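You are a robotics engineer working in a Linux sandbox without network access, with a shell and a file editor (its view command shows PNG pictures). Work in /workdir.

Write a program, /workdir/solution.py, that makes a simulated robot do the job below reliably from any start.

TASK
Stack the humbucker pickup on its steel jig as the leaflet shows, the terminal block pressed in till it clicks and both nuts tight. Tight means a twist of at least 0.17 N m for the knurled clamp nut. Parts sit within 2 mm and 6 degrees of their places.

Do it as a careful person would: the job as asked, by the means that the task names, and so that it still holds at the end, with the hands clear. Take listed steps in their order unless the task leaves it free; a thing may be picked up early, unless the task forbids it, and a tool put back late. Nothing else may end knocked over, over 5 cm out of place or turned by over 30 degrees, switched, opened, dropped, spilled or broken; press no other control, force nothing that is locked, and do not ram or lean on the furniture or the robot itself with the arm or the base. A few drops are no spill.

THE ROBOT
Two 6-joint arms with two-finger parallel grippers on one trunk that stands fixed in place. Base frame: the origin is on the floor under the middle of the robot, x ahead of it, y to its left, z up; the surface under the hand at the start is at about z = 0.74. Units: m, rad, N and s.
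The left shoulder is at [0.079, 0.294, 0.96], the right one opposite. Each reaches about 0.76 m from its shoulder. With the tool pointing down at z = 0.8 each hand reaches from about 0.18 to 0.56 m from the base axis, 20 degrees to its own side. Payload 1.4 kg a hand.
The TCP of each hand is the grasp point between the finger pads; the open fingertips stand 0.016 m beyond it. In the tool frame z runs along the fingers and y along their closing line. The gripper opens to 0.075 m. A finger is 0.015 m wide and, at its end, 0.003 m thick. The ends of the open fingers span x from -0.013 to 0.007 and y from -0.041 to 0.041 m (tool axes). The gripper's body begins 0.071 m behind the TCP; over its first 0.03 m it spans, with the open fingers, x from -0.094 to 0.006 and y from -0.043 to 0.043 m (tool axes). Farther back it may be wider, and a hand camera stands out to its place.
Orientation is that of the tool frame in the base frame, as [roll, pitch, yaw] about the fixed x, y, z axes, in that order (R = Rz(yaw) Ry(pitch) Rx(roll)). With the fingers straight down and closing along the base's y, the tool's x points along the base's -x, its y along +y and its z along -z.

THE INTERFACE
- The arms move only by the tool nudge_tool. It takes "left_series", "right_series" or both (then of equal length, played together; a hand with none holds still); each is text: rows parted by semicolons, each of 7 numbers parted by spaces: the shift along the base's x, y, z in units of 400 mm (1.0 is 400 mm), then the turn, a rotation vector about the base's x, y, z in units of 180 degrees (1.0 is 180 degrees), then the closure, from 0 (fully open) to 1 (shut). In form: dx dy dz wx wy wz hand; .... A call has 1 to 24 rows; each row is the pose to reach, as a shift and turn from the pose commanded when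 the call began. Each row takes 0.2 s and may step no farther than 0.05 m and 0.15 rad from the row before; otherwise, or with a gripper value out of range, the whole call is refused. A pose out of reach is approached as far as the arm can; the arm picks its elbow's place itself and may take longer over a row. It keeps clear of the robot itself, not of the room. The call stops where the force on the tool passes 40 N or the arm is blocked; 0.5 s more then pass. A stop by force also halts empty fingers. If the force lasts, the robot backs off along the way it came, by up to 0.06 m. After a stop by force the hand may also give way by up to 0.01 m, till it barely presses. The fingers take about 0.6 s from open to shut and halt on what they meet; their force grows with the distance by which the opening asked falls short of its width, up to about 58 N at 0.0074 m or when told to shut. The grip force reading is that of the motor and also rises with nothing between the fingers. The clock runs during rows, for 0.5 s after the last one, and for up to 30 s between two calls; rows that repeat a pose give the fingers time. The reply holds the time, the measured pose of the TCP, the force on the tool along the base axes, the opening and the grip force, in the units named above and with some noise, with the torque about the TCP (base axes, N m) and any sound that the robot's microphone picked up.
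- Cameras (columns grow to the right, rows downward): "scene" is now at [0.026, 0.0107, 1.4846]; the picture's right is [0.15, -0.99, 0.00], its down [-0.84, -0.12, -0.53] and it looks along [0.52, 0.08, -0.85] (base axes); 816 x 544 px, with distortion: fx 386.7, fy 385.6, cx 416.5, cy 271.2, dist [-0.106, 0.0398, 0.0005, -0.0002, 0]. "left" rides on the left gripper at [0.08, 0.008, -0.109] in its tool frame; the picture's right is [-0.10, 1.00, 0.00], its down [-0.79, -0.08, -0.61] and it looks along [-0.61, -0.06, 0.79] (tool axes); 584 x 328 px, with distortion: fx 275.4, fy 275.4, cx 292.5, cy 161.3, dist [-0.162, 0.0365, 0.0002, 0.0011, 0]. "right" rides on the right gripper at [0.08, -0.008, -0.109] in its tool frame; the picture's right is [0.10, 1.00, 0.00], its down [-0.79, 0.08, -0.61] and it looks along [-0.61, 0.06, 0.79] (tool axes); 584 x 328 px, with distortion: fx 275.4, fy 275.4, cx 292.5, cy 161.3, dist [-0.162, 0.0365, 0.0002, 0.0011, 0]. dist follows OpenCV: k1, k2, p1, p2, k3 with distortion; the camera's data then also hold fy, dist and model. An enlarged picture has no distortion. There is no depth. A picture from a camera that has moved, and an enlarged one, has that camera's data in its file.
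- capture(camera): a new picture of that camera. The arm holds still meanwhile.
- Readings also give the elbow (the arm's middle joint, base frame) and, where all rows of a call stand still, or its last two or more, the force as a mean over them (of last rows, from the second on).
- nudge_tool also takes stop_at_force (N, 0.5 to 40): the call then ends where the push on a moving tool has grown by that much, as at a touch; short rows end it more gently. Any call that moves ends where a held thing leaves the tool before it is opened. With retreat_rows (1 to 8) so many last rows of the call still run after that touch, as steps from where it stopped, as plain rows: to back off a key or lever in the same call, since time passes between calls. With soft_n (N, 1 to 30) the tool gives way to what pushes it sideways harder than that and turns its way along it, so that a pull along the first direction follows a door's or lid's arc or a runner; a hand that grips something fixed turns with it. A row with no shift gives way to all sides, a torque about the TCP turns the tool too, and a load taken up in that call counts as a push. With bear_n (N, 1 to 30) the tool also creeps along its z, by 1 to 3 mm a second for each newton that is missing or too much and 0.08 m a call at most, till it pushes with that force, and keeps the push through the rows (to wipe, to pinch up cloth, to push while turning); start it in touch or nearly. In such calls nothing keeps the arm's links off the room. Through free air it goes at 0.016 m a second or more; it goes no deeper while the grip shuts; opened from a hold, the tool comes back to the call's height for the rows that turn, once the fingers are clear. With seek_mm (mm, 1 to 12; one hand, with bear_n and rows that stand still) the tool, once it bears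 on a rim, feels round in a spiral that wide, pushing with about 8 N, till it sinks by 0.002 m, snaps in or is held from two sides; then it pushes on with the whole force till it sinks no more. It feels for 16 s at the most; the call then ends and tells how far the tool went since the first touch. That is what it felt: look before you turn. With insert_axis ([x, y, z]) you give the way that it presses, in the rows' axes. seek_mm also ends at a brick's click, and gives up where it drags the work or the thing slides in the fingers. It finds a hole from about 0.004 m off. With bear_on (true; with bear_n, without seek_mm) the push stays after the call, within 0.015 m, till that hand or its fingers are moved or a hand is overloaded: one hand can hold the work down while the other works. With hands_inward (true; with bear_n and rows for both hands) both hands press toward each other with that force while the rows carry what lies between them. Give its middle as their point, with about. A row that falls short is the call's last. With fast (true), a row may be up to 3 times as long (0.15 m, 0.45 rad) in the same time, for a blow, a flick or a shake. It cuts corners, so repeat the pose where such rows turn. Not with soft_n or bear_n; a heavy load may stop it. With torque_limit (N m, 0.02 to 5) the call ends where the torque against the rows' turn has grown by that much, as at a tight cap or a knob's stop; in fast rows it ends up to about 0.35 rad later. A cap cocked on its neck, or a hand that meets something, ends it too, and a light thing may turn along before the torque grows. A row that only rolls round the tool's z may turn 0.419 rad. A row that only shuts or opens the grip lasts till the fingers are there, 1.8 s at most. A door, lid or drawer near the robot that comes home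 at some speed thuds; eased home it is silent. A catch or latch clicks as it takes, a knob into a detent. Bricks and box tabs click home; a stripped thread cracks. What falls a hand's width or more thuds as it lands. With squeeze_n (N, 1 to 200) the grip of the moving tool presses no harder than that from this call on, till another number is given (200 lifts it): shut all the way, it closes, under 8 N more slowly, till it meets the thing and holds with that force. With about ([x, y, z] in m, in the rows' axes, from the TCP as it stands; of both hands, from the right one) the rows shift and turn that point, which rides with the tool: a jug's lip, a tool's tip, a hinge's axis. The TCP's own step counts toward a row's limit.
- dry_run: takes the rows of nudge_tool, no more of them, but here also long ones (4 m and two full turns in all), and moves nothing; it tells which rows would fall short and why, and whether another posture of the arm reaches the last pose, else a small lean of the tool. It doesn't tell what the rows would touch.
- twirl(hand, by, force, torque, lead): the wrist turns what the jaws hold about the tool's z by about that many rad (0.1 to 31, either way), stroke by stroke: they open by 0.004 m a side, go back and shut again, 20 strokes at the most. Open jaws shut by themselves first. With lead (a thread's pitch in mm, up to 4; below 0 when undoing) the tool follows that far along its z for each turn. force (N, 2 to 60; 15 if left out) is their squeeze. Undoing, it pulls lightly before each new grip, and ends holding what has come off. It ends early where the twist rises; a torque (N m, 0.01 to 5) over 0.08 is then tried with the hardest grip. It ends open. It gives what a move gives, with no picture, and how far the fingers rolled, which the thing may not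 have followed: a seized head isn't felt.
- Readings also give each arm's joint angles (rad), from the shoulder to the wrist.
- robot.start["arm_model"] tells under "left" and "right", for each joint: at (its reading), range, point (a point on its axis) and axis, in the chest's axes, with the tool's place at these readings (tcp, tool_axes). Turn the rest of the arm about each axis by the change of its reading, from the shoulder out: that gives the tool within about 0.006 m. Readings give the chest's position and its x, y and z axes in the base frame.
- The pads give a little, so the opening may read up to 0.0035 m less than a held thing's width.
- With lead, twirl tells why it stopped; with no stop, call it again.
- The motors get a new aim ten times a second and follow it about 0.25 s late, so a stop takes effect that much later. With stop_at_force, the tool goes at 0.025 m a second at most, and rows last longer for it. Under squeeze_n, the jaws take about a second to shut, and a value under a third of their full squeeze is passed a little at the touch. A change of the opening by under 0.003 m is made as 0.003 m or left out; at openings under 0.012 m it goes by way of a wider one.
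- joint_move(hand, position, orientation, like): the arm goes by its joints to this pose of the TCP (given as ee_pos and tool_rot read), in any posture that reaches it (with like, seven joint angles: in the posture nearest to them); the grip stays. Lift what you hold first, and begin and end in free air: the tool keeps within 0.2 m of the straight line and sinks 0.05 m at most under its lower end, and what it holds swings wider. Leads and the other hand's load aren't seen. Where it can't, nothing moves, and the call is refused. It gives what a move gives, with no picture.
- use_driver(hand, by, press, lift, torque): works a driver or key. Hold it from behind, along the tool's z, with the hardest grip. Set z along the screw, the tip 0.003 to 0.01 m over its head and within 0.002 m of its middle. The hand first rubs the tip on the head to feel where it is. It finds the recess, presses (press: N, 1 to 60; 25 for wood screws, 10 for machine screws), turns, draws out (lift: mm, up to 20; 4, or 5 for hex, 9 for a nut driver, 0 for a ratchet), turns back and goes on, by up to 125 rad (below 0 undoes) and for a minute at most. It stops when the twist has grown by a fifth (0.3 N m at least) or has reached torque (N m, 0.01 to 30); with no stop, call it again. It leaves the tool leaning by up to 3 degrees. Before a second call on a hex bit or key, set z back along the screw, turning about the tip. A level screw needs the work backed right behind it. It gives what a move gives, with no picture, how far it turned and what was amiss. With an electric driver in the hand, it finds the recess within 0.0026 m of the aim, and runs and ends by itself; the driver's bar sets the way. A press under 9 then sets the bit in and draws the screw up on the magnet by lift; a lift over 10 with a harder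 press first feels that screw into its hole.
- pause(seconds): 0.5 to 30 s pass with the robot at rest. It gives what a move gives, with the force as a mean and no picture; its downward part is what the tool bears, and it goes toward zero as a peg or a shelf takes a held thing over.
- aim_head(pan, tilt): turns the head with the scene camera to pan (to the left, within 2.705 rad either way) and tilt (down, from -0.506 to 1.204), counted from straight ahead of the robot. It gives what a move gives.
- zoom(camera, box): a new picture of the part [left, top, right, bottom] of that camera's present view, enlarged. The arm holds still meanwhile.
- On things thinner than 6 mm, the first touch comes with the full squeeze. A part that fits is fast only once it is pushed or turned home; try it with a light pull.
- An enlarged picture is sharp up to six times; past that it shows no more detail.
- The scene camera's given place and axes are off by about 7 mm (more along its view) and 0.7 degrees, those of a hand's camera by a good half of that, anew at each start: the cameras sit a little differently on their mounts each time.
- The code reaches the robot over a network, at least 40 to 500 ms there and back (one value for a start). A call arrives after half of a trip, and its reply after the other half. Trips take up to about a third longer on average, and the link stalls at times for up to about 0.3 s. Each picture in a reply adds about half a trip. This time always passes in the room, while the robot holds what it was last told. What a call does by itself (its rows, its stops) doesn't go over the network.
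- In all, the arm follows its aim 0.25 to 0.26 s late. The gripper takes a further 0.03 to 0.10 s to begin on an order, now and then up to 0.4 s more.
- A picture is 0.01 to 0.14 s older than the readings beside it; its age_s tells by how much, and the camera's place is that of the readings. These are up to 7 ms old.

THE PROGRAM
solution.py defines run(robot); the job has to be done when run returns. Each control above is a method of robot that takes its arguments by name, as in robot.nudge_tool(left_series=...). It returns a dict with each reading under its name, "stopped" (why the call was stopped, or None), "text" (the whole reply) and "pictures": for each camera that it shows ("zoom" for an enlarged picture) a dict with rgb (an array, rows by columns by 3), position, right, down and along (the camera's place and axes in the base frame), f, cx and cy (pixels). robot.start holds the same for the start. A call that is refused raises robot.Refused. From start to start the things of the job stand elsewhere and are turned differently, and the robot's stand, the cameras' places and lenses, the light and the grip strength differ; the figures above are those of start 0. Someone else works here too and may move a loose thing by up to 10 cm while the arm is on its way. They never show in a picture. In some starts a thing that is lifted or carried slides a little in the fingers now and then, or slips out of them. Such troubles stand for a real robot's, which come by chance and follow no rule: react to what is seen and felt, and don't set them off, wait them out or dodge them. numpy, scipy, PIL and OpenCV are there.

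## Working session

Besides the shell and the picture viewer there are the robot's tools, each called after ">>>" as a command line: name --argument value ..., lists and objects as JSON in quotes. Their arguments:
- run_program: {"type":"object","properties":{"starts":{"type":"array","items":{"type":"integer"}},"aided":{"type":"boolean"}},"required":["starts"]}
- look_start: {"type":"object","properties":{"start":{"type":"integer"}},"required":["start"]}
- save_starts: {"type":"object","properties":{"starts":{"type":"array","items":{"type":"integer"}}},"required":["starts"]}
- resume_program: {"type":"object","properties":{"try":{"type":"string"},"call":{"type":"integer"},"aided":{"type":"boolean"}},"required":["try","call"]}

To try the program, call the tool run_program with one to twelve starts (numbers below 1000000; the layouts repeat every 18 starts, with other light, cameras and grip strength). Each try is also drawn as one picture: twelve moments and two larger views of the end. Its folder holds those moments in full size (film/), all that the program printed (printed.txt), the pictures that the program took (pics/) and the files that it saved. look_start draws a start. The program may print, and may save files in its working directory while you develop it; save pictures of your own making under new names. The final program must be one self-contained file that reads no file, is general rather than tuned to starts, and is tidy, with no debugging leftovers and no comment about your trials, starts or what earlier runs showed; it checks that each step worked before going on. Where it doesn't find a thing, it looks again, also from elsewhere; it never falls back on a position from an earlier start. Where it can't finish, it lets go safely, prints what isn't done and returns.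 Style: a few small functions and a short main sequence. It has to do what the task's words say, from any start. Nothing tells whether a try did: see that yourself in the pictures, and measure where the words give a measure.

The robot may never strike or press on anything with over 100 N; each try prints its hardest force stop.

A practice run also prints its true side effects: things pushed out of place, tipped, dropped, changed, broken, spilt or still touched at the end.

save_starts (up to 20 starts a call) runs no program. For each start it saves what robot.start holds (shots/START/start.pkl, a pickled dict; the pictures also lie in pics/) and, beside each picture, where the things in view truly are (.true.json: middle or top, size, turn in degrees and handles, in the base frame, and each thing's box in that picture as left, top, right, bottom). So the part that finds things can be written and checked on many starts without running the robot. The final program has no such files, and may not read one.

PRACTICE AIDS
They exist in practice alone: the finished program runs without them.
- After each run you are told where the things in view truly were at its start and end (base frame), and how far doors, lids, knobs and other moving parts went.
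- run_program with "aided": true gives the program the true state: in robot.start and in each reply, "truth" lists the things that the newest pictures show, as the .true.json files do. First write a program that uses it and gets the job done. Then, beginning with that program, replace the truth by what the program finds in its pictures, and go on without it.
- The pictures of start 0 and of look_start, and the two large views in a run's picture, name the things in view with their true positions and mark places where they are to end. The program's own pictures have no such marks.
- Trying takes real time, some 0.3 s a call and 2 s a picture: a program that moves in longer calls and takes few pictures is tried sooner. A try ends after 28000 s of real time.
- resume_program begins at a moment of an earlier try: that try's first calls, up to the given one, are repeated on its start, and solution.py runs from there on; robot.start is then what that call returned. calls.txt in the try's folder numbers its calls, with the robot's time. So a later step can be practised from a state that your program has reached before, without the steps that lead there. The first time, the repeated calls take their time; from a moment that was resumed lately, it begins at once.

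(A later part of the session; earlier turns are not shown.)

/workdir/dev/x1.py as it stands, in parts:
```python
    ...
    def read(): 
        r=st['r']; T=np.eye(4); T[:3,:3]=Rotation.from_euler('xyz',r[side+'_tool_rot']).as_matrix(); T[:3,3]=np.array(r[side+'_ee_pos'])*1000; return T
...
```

View /tmp/a.png

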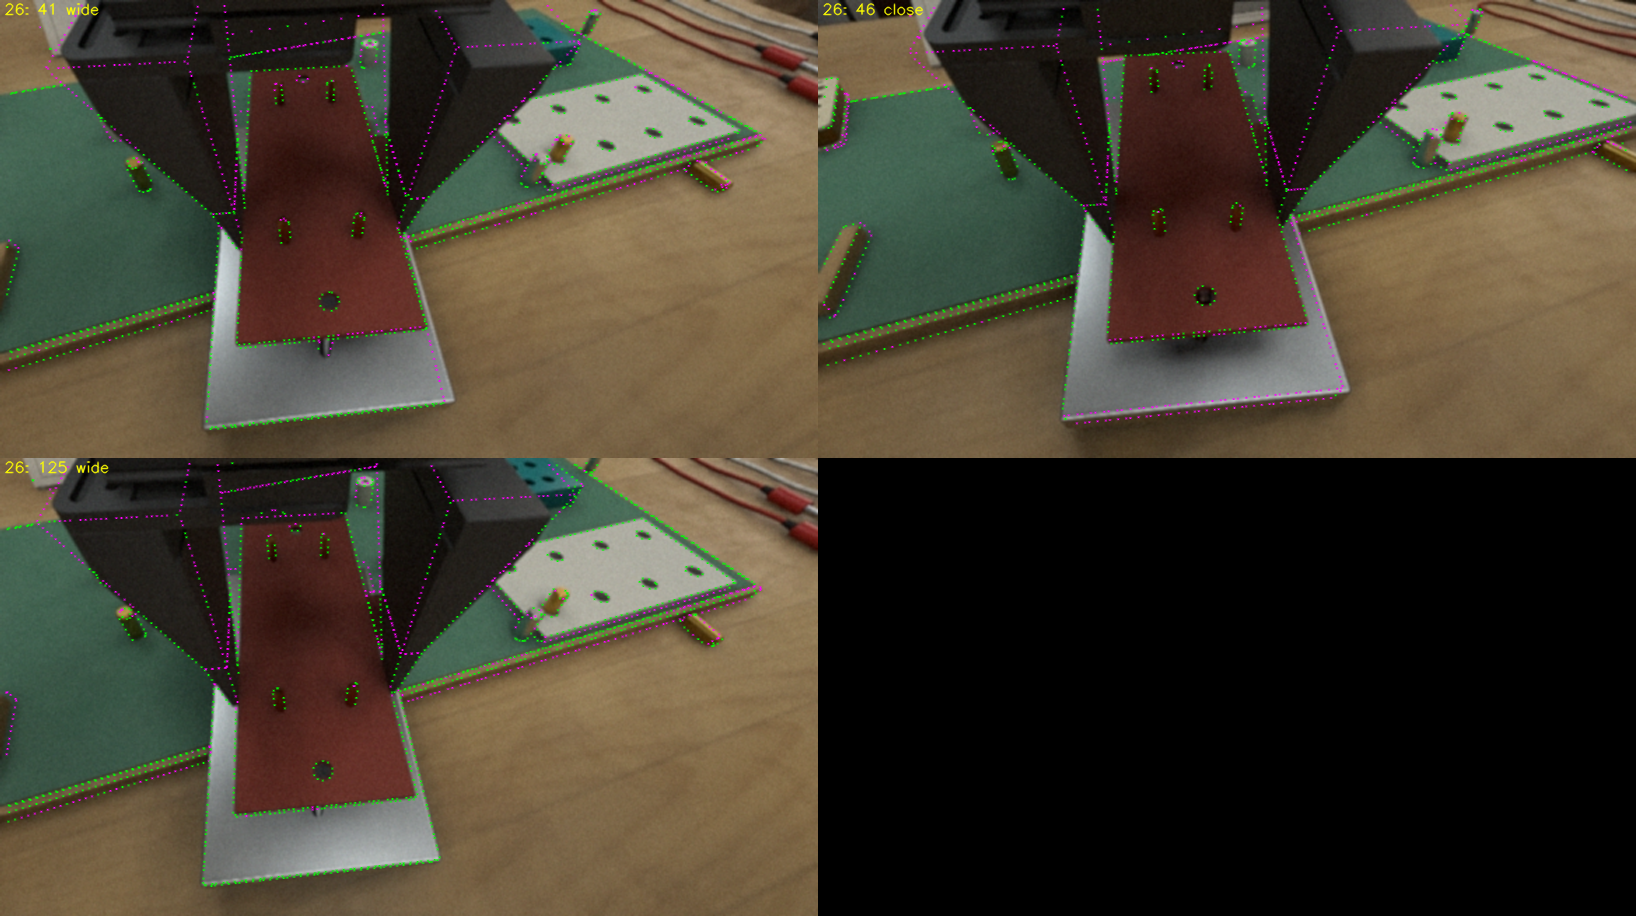

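```bash
cd /workdir/runs; for r in 025_start35 025_start48; do echo == $r; n=$(grep -n "checkpoint 17" $r/said.txt | head -1 | cut -d: -f1); tail -n +$n $r/said.txt | cut -c1-165 | grep -v "survey\|checkpoint" | head -$([ $r = 025_start35 ] && echo 22 || echo 50); done
```

```text
== 025_start35
881 17 nut  at [632.0 16.1 756.9] left cost 7 tilt 40 skew 0 rest False
884  pick 0.95 0.95 tint 0.51  part [0.0 -0.0 0.0][-0.0 -0.0 -0.0] err [-3.6 9.0 -7.5][1.3 1.3 -1.4] miss [3.8 3.0 22.5][1.0 -1.0 -0.1]
886  touched 0.3
888  pick 0.00 0.89 tint 0.46  part [-0.3 0.1 0.1][-0.0 -0.0 -0.0] err [-4.6 7.8 -6.7][1.3 1.3 -1.4] miss [-0.4 -0.8 1.0][-0.2 -0.3 0.0]
889  closed 23.8 of 24.8 force 50.2 moved [1.2 -1.0 2.6][-0.4 -0.7 0.0]
893  wide 0.71 0.69 stack [-0.4 0.3 0.2][0.0 0.4 0.7] err [3.9 6.2 -6.9][1.1 2.0 -3.8] miss [5.6 3.7 13.4][1.0 1.3 -1.9]
893   hold 0.96 [-0.2 -0.1 -1.0][-1.3 -1.4 -0.0] tries (0.0, 0, 1)
895   close 0.49 hold 0.85 [0.0 0.0 0.1][0.5 0.5 0.0] err [4.3 6.5 -6.7][1.1 2.0 -3.8]
895  hover miss [-0.8 1.0 3.7][0.8 0.7 -0.2]
898   close 0.39 hold 0.85 [0.1 0.1 0.0][0.1 -0.1 -0.0] err [3.8 5.9 -6.7][1.1 2.0 -3.8]
898  stir 3 miss [-6.0 3.9 -6.5][1.4 1.4 -0.1]
900   close 0.44 hold 0.83 [-0.0 -0.0 -0.0][-0.0 -0.1 -0.0] err [4.4 6.7 -6.8][1.1 2.0 -3.8]
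900  hover miss [0.1 1.3 2.7][0.1 -0.1 -0.2]
903   close 0.39 hold 0.86 [0.0 0.0 0.0][0.0 -0.0 -0.0] err [5.1 7.2 -6.6][1.1 2.0 -3.8]
903  stir 3 miss [-5.4 5.3 -6.6][1.2 1.6 0.0]
905   close 0.51 hold 0.84 [0.0 0.0 -0.0][0.1 -0.1 -0.0] err [5.0 7.5 -7.2][1.1 2.0 -3.8]
905  hover miss [-0.6 -0.1 4.6][0.1 -0.3 -0.3]
908   close 0.35 hold 0.87 [-0.0 -0.0 0.0][-0.1 0.1 0.0] err [5.3 7.8 -7.3][1.1 2.0 -3.8]
908  stir 3 miss [-5.6 4.2 -6.2][1.1 1.7 -0.1]
910   close 0.45 hold 0.85 [0.0 -0.0 0.0][-0.1 -0.1 -0.0] err [4.5 6.8 -6.9][1.1 2.0 -3.8]
910  hover miss [-1.4 -0.1 4.6][0.0 0.1 0.0]
913   close 0.41 hold 0.85 [0.2 -0.1 0.1][-1.1 -1.1 0.0] err [4.9 6.8 -5.9][1.1 2.0 -3.8]
== 025_start48
654 stack 0.68
658  placed 0.94 tint 0.97 off [0.5 0.4 2.2][0.2 -0.1 0.0]
663   nut 0.88 tint 0.67 [-0.1 0.3 4.6][-0.4 0.4 -0.0] err [6.2 -8.0 3.1][-1.4 -0.8 -3.1] miss [0.8 0.2 0.0][0.1 -0.1 -0.0]
665  stroke 0 of 25 h 4.62 False w 24.0 22.8 at 24 pad [-6.1 -2.5 5.5] M [-0.01, -0.09, 0.03] F [0.4, -0.6, 0.8]
670   nut 0.85 tint 0.84 [-0.4 0.3 3.9][-0.3 -0.3 -0.0] err [7.3 -7.5 4.1][-1.4 -0.8 -3.1] miss [0.3 0.7 0.4][0.1 0.0 -0.1]
672  stroke 1 of 25 h 3.86 False w 23.2 22.8 at 24 pad [-5.5 0.3 10.3] M [0.04, -0.01, 0.01] F [-2.0, -0.2, 0.1]
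677   nut 0.91 tint 0.81 [-0.3 0.3 3.4][-0.3 -0.3 -0.0] err [7.1 -7.4 4.2][-1.4 -0.8 -3.1] miss [0.8 -0.8 0.0][0.0 -0.1 0.0]
679  stroke 2 of 25 h 3.41 False w 23.6 23.2 at 24 pad [-5.6 0.4 9.4] M [0.05, -0.04, 0.08] F [-2.7, -0.7, 1.2]
684   nut 0.84 tint 0.83 [-0.2 0.4 2.8][-0.4 -0.3 -0.0] err [7.3 -7.6 3.9][-1.4 -0.8 -3.1] miss [1.2 -0.5 -0.3][-0.2 0.0 0.1]
686  stroke 3 of 25 h 2.79 False w 24.0 24.0 at 24 pad [-5.9 0.2 9.2] M [0.02, 0.02, 0.05] F [-1.3, 0.0, 0.1]
691   nut 0.80 tint 0.82 [-0.2 0.3 2.5][-0.3 -0.2 -0.0] err [7.6 -7.7 4.0][-1.4 -0.8 -3.1] miss [-0.4 0.4 0.0][0.1 0.0 0.0]
693  stroke 4 of 25 h 2.53 False w 24.4 24.0 at 24 pad [-5.9 0.2 9.1] M [0.04, 0.02, 0.06] F [-0.2, -0.8, 0.4]
698   nut 0.88 tint 0.82 [-0.1 0.3 2.2][-0.4 -0.2 -0.0] err [7.7 -7.8 3.9][-1.4 -0.8 -3.1] miss [-0.7 0.1 -0.5][0.1 0.2 -0.1]
700  stroke 5 of 25 h 2.23 False w 24.0 22.4 at 24 pad [-5.2 -0.1 9.6] M [0.03, -0.09, 0.04] F [-1.1, -0.3, 0.4]
705   nut 0.85 tint 0.81 [-0.1 0.3 1.8][-0.5 -0.1 -0.0] err [7.7 -8.0 3.7][-1.4 -0.8 -3.1] miss [-0.0 -0.3 -0.8][-0.1 0.1 0.1]
707  stroke 6 of 25 h 1.80 False w 23.6 23.2 at 24 pad [-5.4 0.9 9.0] M [0.03, 0.05, 0.07] F [-2.3, -0.4, -0.2]
712   nut 0.85 tint 0.82 [0.0 0.3 1.3][-0.5 -0.2 -0.0] err [8.0 -8.0 3.8][-1.4 -0.8 -3.1] miss [0.7 0.1 0.6][-0.1 -0.2 -0.3]
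714  stroke 7 of 25 h 1.32 False w 24.0 24.0 at 24 pad [-5.6 0.0 9.5] M [0.02, -0.09, 0.04] F [0.0, -0.7, 1.1]
719   nut 0.89 tint 0.81 [0.0 0.3 1.1][-0.3 -0.3 -0.0] err [7.8 -7.6 4.1][-1.4 -0.8 -3.1] miss [-0.3 -0.4 0.6][0.1 -0.2 0.3]
721   ! stopped in row 15 (left hand): the torque grew by the amount asked; the commanded pose is now the measured one 
721  stroke 8 of 25 h 1.06 True w 24.0 23.6 at 14 pad [-4.5 -1.8 10.0] M [0.06, 0.1, -0.08] F [1.0, 0.1, 0.0]
732  twist -10/23.6 12/23.6 19/23.6 15/23.6 21/23.6 10/23.6 -6/22.8 4/22.0 18/22.0 20/22.0 37/22.0
738   nut 0.77 tint 0.80 [0.1 0.2 0.9][-0.2 -0.1 -0.0] err [8.7 -8.0 4.0][-1.4 -0.8 -3.1] miss [0.2 -0.3 -0.4][-0.1 0.2 0.5]
740   ! stopped in row 2 (left hand): the torque grew by the amount asked; the commanded pose is now the measured one 
740  stroke 9 of 25 h 0.93 True w 23.2 23.2 at 0 pad [0.6 0.5 10.8] M [-0.04, -0.07, 0.04] F [-0.7, 0.3, 0.1]
752  twist 10/23.2 26/23.2 28/23.6 25/24.0 13/23.6 -6/23.2 -9/22.4 23/22.0 33/22.4 34/22.4 30/22.8 40/23.2
762  examine nut 0.39 [326.7 250.2 763.9] up [-0.0 0.0 1.0]: 0.73 [324.6 248.6 760.8] up [-0.0 -0.0 1.0]
762 17 nut  at [324.6 248.6 760.8] left cost 2 tilt -8 skew 0 rest False
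765  pick 0.75 0.81 tint 0.98  part [-0.0 -0.0 -0.0][0.0 -0.0 -0.0] err [12.3 -11.6 3.1][-2.2 2.6 -2.0] miss [3.4 -2.6 23.9][-0.9 2.8 0.7]
767  touched -0.8
769  pick 0.00 0.67 tint 0.98  part [-0.2 -0.1 -0.0][0.0 -0.0 0.0] err [11.1 -12.6 3.0][-2.2 2.6 -2.0] miss [-0.4 -0.8 0.9][0.0 0.1 0.0]
770  closed 23.6 of 24.8 force 53.4 moved [-0.2 -1.2 0.9][-0.1 -0.0 -0.0]
771 TROUBLE 17: it is not in the grip as it should be
772   ! stopped in row 1 (left hand): the held thing left the tool; the commanded pose is now the measured one 
772 TROUBLE 17: stopped in row 1 (left hand): the held thing left the tool; the commanded pose is now the measured one
784 stack 0.75
792  examine nut 0.59 [319.1 251.3 759.7] up [-0.1 0.0 1.0]: 0.83 [319.8 251.6 757.9] up [-0.1 -0.0 1.0]
792 17 nut  at [319.8 251.6 757.9] left cost 2 tilt 15 skew 0 rest False
794  pick 0.75 0.84 tint 0.93  part [0.3 -0.2 -0.4][-0.0 -0.3 -0.0] err [8.8 -5.5 2.9][-0.8 -1.0 -3.2] miss [-2.5 -1.1 22.5][-0.3 0.9 -0.2]
796  touched -1.9
798  pick 0.00 0.83 tint 0.89  part [0.3 -0.3 -0.6][0.1 0.9 0.0] err [10.0 -6.5 1.0][-0.8 -1.0 -3.2] miss [1.3 -2.1 1.4][-0.1 -1.0 0.0]
800  pick 0.00 0.78 tint 0.89  part [0.3 -0.3 -0.3][-0.4 0.0 -0.0] err [10.2 -6.3 1.1][-0.8 -1.0 -3.2] miss [1.1 -1.8 1.9][0.2 -0.4 -0.1]
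802  pick 0.00 0.75 tint 0.88  part [0.0 -0.1 -0.0][-0.2 0.1 -0.0] err [10.0 -6.9 1.3][-0.8 -1.0 -3.2] miss [1.0 -1.6 2.1][-0.0 -0.5 -0.0]
803  closed 22.0 of 24.8 force 52.7 moved [1.8 0.9 2.7][0.8 -0.6 0.2]
806  wide 0.89 0.84 stack [0.1 0.0 -0.3][0.0 0.1 0.2] err [7.1 -4.5 1.8][-0.8 -1.1 -3.3] miss [-5.9 2.5 16.9][0.6 0.1 0.1]
806   hold 0.85 [0.6 -0.3 -0.6][0.1 1.3 0.0] tries (0.0, 0, 1)
808   close 0.56 hold 0.70 [0.3 0.0 0.3][-0.2 -0.5 -0.0] err [7.0 -4.5 1.6][-0.8 -1.1 -3.3]
808  hover miss [-3.2 1.7 2.3][-0.0 -0.1 -0.0]
810   close 0.51 hold 0.75 [0.0 -0.0 0.0][-0.3 -0.3 -0.0] err [7.0 -4.0 1.5][-0.8 -1.1 -3.3]
810  hover miss [-1.3 1.1 3.3][-0.1 -0.3 0.1]
```

```bash
cd /workdir/runs; awk '$1>=913' 025_start35/said.txt | grep -v "survey\|checkpoint\|  close\|hover" | cut -c1-150 | head -14; echo; awk '$1>=810' 025_start48/said.txt | grep -v "survey\|checkpoint\|  close\|hover" | cut -c1-150 | head -24; echo; awk '$1>=790 && $1<881' 025_start35/said.txt | grep "twist\|True\|! \|wide" | cut -c1-170; cd ../dev; export OMP_NUM_THREADS=1 OPENBLAS_NUM_THREADS=1; python show.py 025_start35 893 895 898 025_start48 806 810 813
```

```text
913  stir 3 miss [-12.2 8.1 -16.3][1.2 1.9 0.0]
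918  stir 3 miss [-3.5 1.4 -2.3][0.2 0.9 -0.0]
919  lower to 0.0 miss [-2.1 -0.6 2.2][-0.1 0.1 -0.0]
920  lower to 0.0 miss [1.7 -1.9 2.4][-0.6 -0.7 0.2]
921  lower to 0.0 miss [-0.5 -1.4 2.3][-0.6 -0.4 -0.2]
922  lower to 0.0 miss [-1.3 1.1 2.6][-0.2 -0.2 -0.0]
927  placed 0.16 tint 0.59 off [-1.2 -0.8 -1.4][-0.1 -0.3 -0.0]
930  placed 0.11 tint 0.40 off [-0.6 -0.8 -2.0][-0.1 -0.2 -0.0]
934  placed 0.10 tint 0.27 off [-0.8 -0.4 4.5][0.2 0.1 -0.0]
934 TROUBLE 17: it is not to be seen in its place
943 stack 0.66
963 TROUBLE 17: it is not to be seen
972 stack 0.65
992 TROUBLE 17: it is not to be seen

815  stir 3 miss [-4.2 1.3 -4.9][0.3 1.1 0.0]
820  placed 0.18 tint 0.08 off [0.1 0.4 -0.8][0.1 0.2 0.0]
823  placed 0.32 tint 0.23 off [-1.3 0.7 -2.7][-0.1 0.0 -0.0]
827  placed 0.21 tint 0.05 off [0.4 -0.8 0.3][0.1 0.1 0.0]
827 TROUBLE 17: it is not to be seen in its place
836 stack 0.73
844  examine nut 0.84 [362.3 147.4 745.9] up [-0.0 -0.0 1.0]: 0.83 [362.0 146.5 746.6] up [-0.0 -0.0 1.0]
844 17 nut  at [362.0 146.5 746.6] left cost 1 tilt 5 skew 0 rest False
847  pick 0.67 0.76 tint 0.79  part [-0.0 -0.0 -0.0][0.0 0.0 -0.0] err [8.8 -8.9 0.6][-1.7 -0.2 -3.1] miss [-2.2 -0.9 19.9][0.4 0.4 -0.1]
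849  pick 0.00 0.55 tint 0.78  part [-0.1 -0.1 -0.0][-0.0 0.0 0.0] err [9.2 -8.5 0.1][-1.7 -0.2 -3.1] miss [-1.2 0.2 -0.8][0.1 -0.0 -0.1]
854  wide 0.84 0.79 stack [0.5 0.1 -0.3][-0.0 -0.6 -0.2] err [7.2 -3.6 1.0][-1.0 -1.1 -3.1] miss [-3.9 0.7 19.7][0.0 -0.3 -0.1]
854   hold 0.77 [0.6 0.2 -1.9][-0.2 2.3 -0.0] tries (0.0, 0, 1)
856   hold 0.65 [1.7 -0.1 -1.1][0.1 -2.9 0.0] tries (0.0, 0, 1)
862  stir 3 miss [-1.6 1.2 -3.7][0.1 0.3 0.2]
867  placed 0.21 tint 0.06 off [-0.6 0.3 -1.5][-0.2 -0.0 -0.0]
870  placed 0.29 tint 0.24 off [-1.1 0.5 -2.6][0.0 -0.1 0.0]
874  placed 0.24 tint 0.05 off [0.5 -0.3 0.9][0.2 0.1 0.0]
874 TROUBLE 17: it is not to be seen in its place
883 stack 0.72
905 TROUBLE 17: it is not to be seen
914 stack 0.71
936 TROUBLE 17: it is not to be seen
945 stack 0.74
967 TROUBLE 17: it is not to be seen

800   ! stopped in row 3 (left hand): the held thing left the tool; the commanded pose is now the measured one 
800  twist -15/22.0 19/22.0 25/22.3 23/22.3 30/22.7 30/22.7 24/23.0 24/23.4 27/23.8 14/23.8 -18/22.7 -3/22.0 13/22.0 35/22.0 23/22.0 2/0.0
807   ! stopped in row 2 (left hand): the torque grew by the amount asked; the commanded pose is now the measured one 
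807  stroke 14 of 25 h 0.71 True w 22.3 22.0 at 0 pad [0.6 1.9 10.3] M [0.05, 0.15, -0.04] F [1.1, -0.3, -1.5]
814   ! stopped in row 3 (left hand): the held thing left the tool; the commanded pose is now the measured one 
814  twist -17/22.0 31/22.0 31/22.3 30/22.7 29/23.0 23/23.0 4/0.0
821   ! stopped in row 2 (left hand): the torque grew by the amount asked; the commanded pose is now the measured one 
821  stroke 15 of 25 h 0.75 True w 23.8 23.4 at 0 pad [-0.2 0.9 10.3] M [0.02, -0.03, -0.27] F [-1.3, 0.6, 5.5]
829   ! stopped in row 1 (left hand): the held thing left the tool; the commanded pose is now the measured one 
829  twist -30/23.4 -15/22.7 17/22.0 23/22.0 32/22.3 31/22.7 7/22.3 1/0.0
836   ! stopped in row 2 (left hand): the torque grew by the amount asked; the commanded pose is now the measured one 
836  stroke 16 of 25 h -0.12 True w 23.8 23.8 at 0 pad [-2.3 -0.9 10.8] M [-0.23, -0.17, -0.16] F [-1.0, 2.0, 0.3]
845   ! stopped in row 3 (left hand): the held thing left the tool; the commanded pose is now the measured one 
845  twist -13/23.8 4/23.8 -6/23.0 10/22.0 29/22.3 33/22.3 30/23.0 30/23.0 5/0.0
854   ! stopped in row 2 (left hand): the torque grew by the amount asked; the commanded pose is now the measured one 
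854  stroke 17 of 25 h -0.50 True w 23.4 23.0 at 0 pad [0.3 2.6 10.2] M [-0.14, -0.18, 0.19] F [-3.8, 2.9, 2.0]
857   ! stopped in row 4 (left hand): the held thing left the tool; the commanded pose is now the measured one 
857  twist 16/23.0 30/23.0 2/0.0
864   ! stopped in row 2 (left hand): the torque grew by the amount asked; the commanded pose is now the measured one 
864  stroke 18 of 25 h -0.46 True w 22.7 22.3 at 0 pad [0.0 2.7 11.6] M [-0.21, -0.2, 0.04] F [-1.9, 2.3, 3.9]
867   ! stopped in row 3 (left hand): the held thing left the tool; the commanded pose is now the measured one 
867  twist 12/22.3 26/22.3 0/0.0
874   ! stopped in row 2 (left hand): the torque grew by the amount asked; the commanded pose is now the measured one 
874  stroke 19 of 25 h -0.36 True w 23.0 22.7 at 0 pad [-1.9 -1.4 9.8] M [0.02, -0.07, 0.18] F [-1.2, 0.1, 6.0]
878  twist 24/22.7 39/23.0 36/23.4 33/23.8
5
```

View /tmp/a.png

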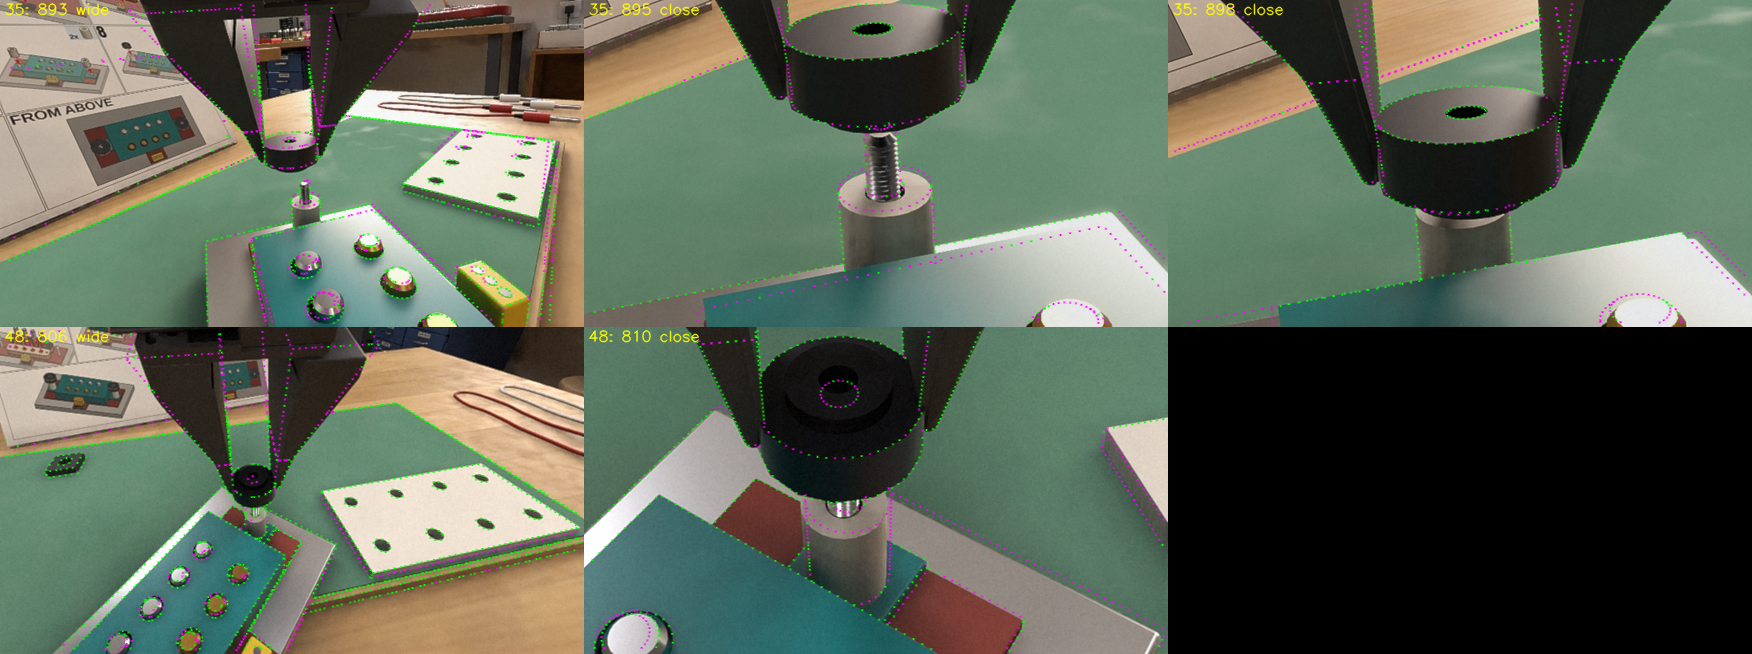

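```bash
cd /workdir/runs; python - <<'E'
import glob,re
for d in sorted(glob.glob('02[1-7]_start*')):
    try: L=open(d+'/said.txt').read().split('\n')
    except: continue
    picks=0; ev=[]; cur=''; closed=-1; nut=False
    for l in L:
        m=re.match(r'(\d+) (\d+) (\w+) \w* ?at',l)
        if m: cur=m.group(3); closed=-1
        if ' closed ' in l: picks+=1; closed=int(l.split()[0])
        if ' stroke ' in l or ' placed ' in l or ' rest err' in l: closed=-1
        if closed>0 and ('left the tool' in l and 'TROUBLE' not in l or 'not in the grip' in l and int(l.split()[0])>closed or "doesn't sit" in l):
            r=re.search(r'row (\d+)',l); ev.append(f"{cur}+{int(l.split()[0])-closed}{'r'+r.group(1) if r else 'g' if 'not in' in l else 's'}"); closed=-1
    print(d,picks,' '.join(ev))
E
```

```text
021_start0 4 
021_start2 17 sleeve+7s
021_start5 16 pole+6s
021_start9 5 
022_start0 1 
022_start5 2 
022_start7 2 plate+2r6
022_start9 1 
023_start0 20 
023_start5 21 nut+16r8
023_start7 25 pole+2r1 cover+2r6
023_start9 19 
024_start20 21 
024_start21 18 pole+6r3
024_start22 22 
024_start30 7 
025_start26 3 
025_start28 10 
025_start31 22 
025_start33 25 
025_start34 14 plate+2r4 plate+2r10 block+2r24
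025_start35 21 cover+2r8
025_start39 10 
025_start48 23 nut+1g
027_start26 4 
027_start28 3 
027_start35 4 
027_start39 2 
```

```bash
cd /workdir/runs; n=$(grep -n "checkpoint 16" 025_start48/said.txt | head -1 | cut -d: -f1); tail -n +$n 025_start48/said.txt | awk '$1<660' | grep -v "  close\|hover" | cut -c1-170 | head -30; grep -h "nut  at" 02[345]*/said.txt | cut -c1-100 | awk '{print $2,$5,$6,$8,$10,$12,$16,$17}' | tr '\n' ';'; echo; for r in 02[345]*; do awk '/1[67] nut  at/{f=1} f&&/stir|placed/{printf "%s %s %s %s| ",$2,$5,$6,substr($7,1,5)} /placed/{f=0}' $r/said.txt | cut -c1-330 | sed "s/^/$r /"; done
```

```text
539 checkpoint 16
539 16 nut  at [564.8 261.4 756.9] left cost 1 tilt -3 skew 0 rest False
542  pick 0.71 0.99 tint 0.83  part [-0.0 -0.0 -0.0][-0.0 -0.0 0.0] err [7.6 -5.6 1.6][-1.0 -2.1 -2.7] miss [-0.1 0.5 21.0][0.1 -1.0 0.1]
544  pick 0.00 0.89 tint 0.83  part [0.0 0.0 0.0][-0.0 -0.0 -0.0] err [8.2 -5.2 1.2][-1.0 -2.1 -2.7] miss [1.2 0.5 1.1][-0.1 -0.2 -0.1]
549  wide 0.85 0.84 stack [-0.6 0.3 0.2][0.0 0.0 -0.0] err [10.9 -2.8 1.9][-1.8 -0.6 -3.3] miss [-0.4 0.9 21.6][-0.2 0.8 -0.2]
549   hold 0.96 [0.4 -0.4 -0.4][-0.1 1.2 -0.0] tries (0.0, 0, 1)
554  stir 3 miss [-0.4 0.5 -2.0][0.4 0.1 0.1]
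556  stir 4 miss [-0.2 -1.1 -2.5][0.2 -0.3 -0.0]
557  lower to 0.0 miss [-0.6 -0.9 2.4][0.2 -0.1 -0.0]
558  lower to 0.0 miss [-0.8 -1.0 2.4][0.1 0.2 0.0]
559  lower to 0.0 miss [-0.9 -1.8 2.2][-0.6 -0.3 -0.2]
560  lower to 0.0 miss [-1.3 -1.5 2.2][0.1 -0.4 -0.0]
565  placed 0.20 tint 0.12 off [0.3 -1.2 3.1][0.1 -0.0 0.0]
568  placed 0.46 tint 0.22 off [-2.3 1.5 -0.4][-0.3 -0.5 -0.0]
572  placed 0.32 tint 0.11 off [-1.1 -1.3 1.7][0.0 -0.0 0.0]
572 TROUBLE 16: it is not to be seen in its place
572 checkpoint 16
581 stack 0.71
581 survey nu0.90 nu0.43
581 16 nut  at [639.0 248.1 756.9] left cost 4 tilt 30 skew 0 rest False
584  pick 0.93 0.96 tint 0.58  part [0.0 -0.0 -0.0][0.0 -0.0 -0.0] err [6.7 -2.4 2.6][0.4 -2.0 -3.1] miss [-1.7 1.4 22.6][0.4 -0.7 0.3]
586  touched -0.3
588  pick 0.00 0.81 tint 0.40  part [-0.1 0.0 0.0][-0.0 -0.0 0.0] err [6.7 -4.3 2.6][0.4 -2.0 -3.1] miss [-0.0 -2.0 0.2][0.0 -0.7 -0.1]
593  wide 0.87 0.84 stack [-0.0 0.1 0.0][-0.0 0.1 -0.1] err [11.9 -5.4 3.6][-0.9 -3.5 -2.3] miss [-1.9 0.1 21.5][0.2 -0.4 0.5]
593   hold 0.97 [-0.3 -0.2 -0.4][0.1 -0.0 0.0] tries (0.0, 0, 1)
600  stir 3 miss [-2.1 0.4 -1.1][0.1 0.9 0.2]
602  stir 4 miss [0.2 0.1 -4.6][0.1 0.5 -0.4]
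607  placed 0.96 tint 0.76 off [-0.3 -0.8 -0.9][-0.1 0.4 -0.0]
609  placed 0.95 tint 0.78 off [-0.8 -1.2 3.5][-0.2 0.2 -0.0]
615   nut 0.41 tint 0.67 [-0.5 0.0 2.5][0.1 -0.2 0.0] err [6.2 -7.2 3.5][-1.4 -0.8 -3.2] miss [0.0 -0.3 0.8][0.2 -0.2 0.0]
16 [550.3 278.1 left 1 10 False ;17 [578.7 117.7 left 1 15 False ;16 [565.3 194.1 left 1 13 False ;17 [603.3 9.2 left 3 30 False ;16 [537.0 193.7 left 1 10 False ;17 [594.4 -42.1 right 3 25 False ;16 [656.0 110.9 left 8 40 False ;17 [681.2 15.3 right 23 52 [390.7 -57.3;17 [389.9 -57.0 right 3 22 False ;16 [652.0 360.9 left 4 32 False ;17 [630.7 68.2 left 5 35 False ;16 [551.0 37.7 left 3 27 False ;17 [625.4 110.6 left 5 37 False ;16 [573.8 118.0 left 3 22 False ;17 [632.0 16.1 left 7 40 False ;16 [564.8 261.4 left 1 -3 False ;16 [639.0 248.1 left 4 30 False ;17 [324.6 248.6 left 2 -8 False ;17 [319.8 251.6 left 2 15 False ;17 [362.0 146.5 left 1 5 False ;
023_start5 stir [-0.8 -0.5 -4.5]| placed 1.00 off [0.1| stir [-1.8 0.7 -0.3]| stir [-1.9 0.7 -0.2]| stir [-0.7 0.2 -5.4]| placed 0.98 off [0.3| 
023_start7 stir [0.1 0.2 -5.1]| placed 0.94 off [-0.2| stir [0.8 0.7 2.2][| stir [0.7 -0.0 1.7][| stir [-0.3 1.3 1.1][| stir [-0.3 1.0 0.9][| stir [-0.4 0.9 0.9][| stir [1.2 3.5 -6.1]| placed 0.60 off [-0.1| 
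023_start9 stir [-0.4 -0.6 -1.1]| placed 0.97 off [-0.1| stir [-1.1 -1.7 -0.7]| stir [-1.1 -1.9 -0.5]| stir [-0.8 -0.2 -0.5]| stir [-1.0 -0.2 -0.5]| stir [-1.6 -0.9 -0.5]| stir [-0.0 -1.0 -5.0]| placed 0.84 off [0.4| 
024_start22 stir [-2.5 2.7 -6.2]| placed 0.93 off [0.2| stir [-0.5 -2.3 -0.7]| stir [-0.7 1.6 -5.7]| placed 1.00 off [-0.0| 
025_start31 stir [-2.3 -0.3 0.3][| stir [-0.2 0.2 -4.6]| placed 0.83 off [1.1| stir [-2.7 0.5 -0.6]| stir [0.8 -0.3 -5.5]| placed 0.87 off [1.4| 
025_start33 stir [-2.1 1.8 0.1][| stir [-0.4 0.4 -4.8]| placed 0.88 off [1.2| stir [-2.9 1.5 -0.4]| stir [0.6 -0.5 -5.6]| placed 0.84 off [1.8| 
025_start35 stir [-0.5 0.7 -3.7]| placed 0.95 off [0.6| stir [-6.0 3.9 -6.5]| stir [-5.4 5.3 -6.6]| stir [-5.6 4.2 -6.2]| stir [-12.2 8.1 -16.3| stir [-3.5 1.4 -2.3]| placed 0.59 off [-1.2| 
025_start48 stir [-0.4 0.5 -2.0]| stir [-0.2 -1.1 -2.5]| placed 0.12 off [0.3| stir [-2.1 0.4 -1.1]| stir [0.2 0.1 -4.6]| placed 0.76 off [-0.3| stir [-4.2 1.3 -4.9]| placed 0.08 off [0.1| stir [-1.6 1.2 -3.7]| placed 0.06 off [-0.6| 
```

```bash
cd /workdir/dev; wc -l p*.py dbg.py; cat ed.py build.py
```

```text
  149 p1_geom.py
   56 p2_parts.py
  151 p3_vision.py
  254 p4_arm.py
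  172 p5_plan.py
  307 p6_find.py
  372 p7_hand.py
   78 p8_nut.py
  246 p9_job.py
   36 dbg.py
 1821 total
def ed(f,*pairs):
    s=open(f'/workdir/dev/{f}.py').read()
    for a,b in zip(pairs[::2],pairs[1::2]):
        if isinstance(a,tuple):
            i=s.index(a[0]); j=s.index(a[1],i) if a[1] else len(s); s=s[:i]+b+s[j:]
        else:
            assert s.count(a)==1,(s.count(a),a); s=s.replace(a,b)
    open(f'/workdir/dev/{f}.py','w').write(s)
# build.py [final] [stop=N] [from=RUN:CALL] [extra pieces...]
import sys,pickle,glob,base64,zlib,re
args=sys.argv[1:]; opt=dict(a.split('=') for a in args if '=' in a); extra=[a for a in args if '=' not in a and a!='final']
src=''.join(open(f).read() for f in sorted(glob.glob('/workdir/dev/p[0-9]_*.py')))
if 'final' in args:
    src=''.join(l for l in src.splitlines(True) if not l.rstrip().endswith('#D'))
else:
    resume=''
    if 'from' in opt:
        r,n=opt['from'].split(':'); S=pickle.load(open(sorted(glob.glob(f'/workdir/runs/{r}*'))[0]+'/log.pkl','rb'))[2]
        resume=base64.b64encode(zlib.compress(pickle.dumps([S[int(n)]]))).decode()
    src+=open('/workdir/dev/dbg.py').read().replace('%STOP%',opt.get('stop','99')).replace('%RESUME%',repr(resume))
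    src+=''.join(open(f'/workdir/dev/{p}.py').read() for p in extra)
compile(src,'s','exec'); open('/workdir/solution.py','w').write(src); print(len(src.split('\n')),'lines')
```

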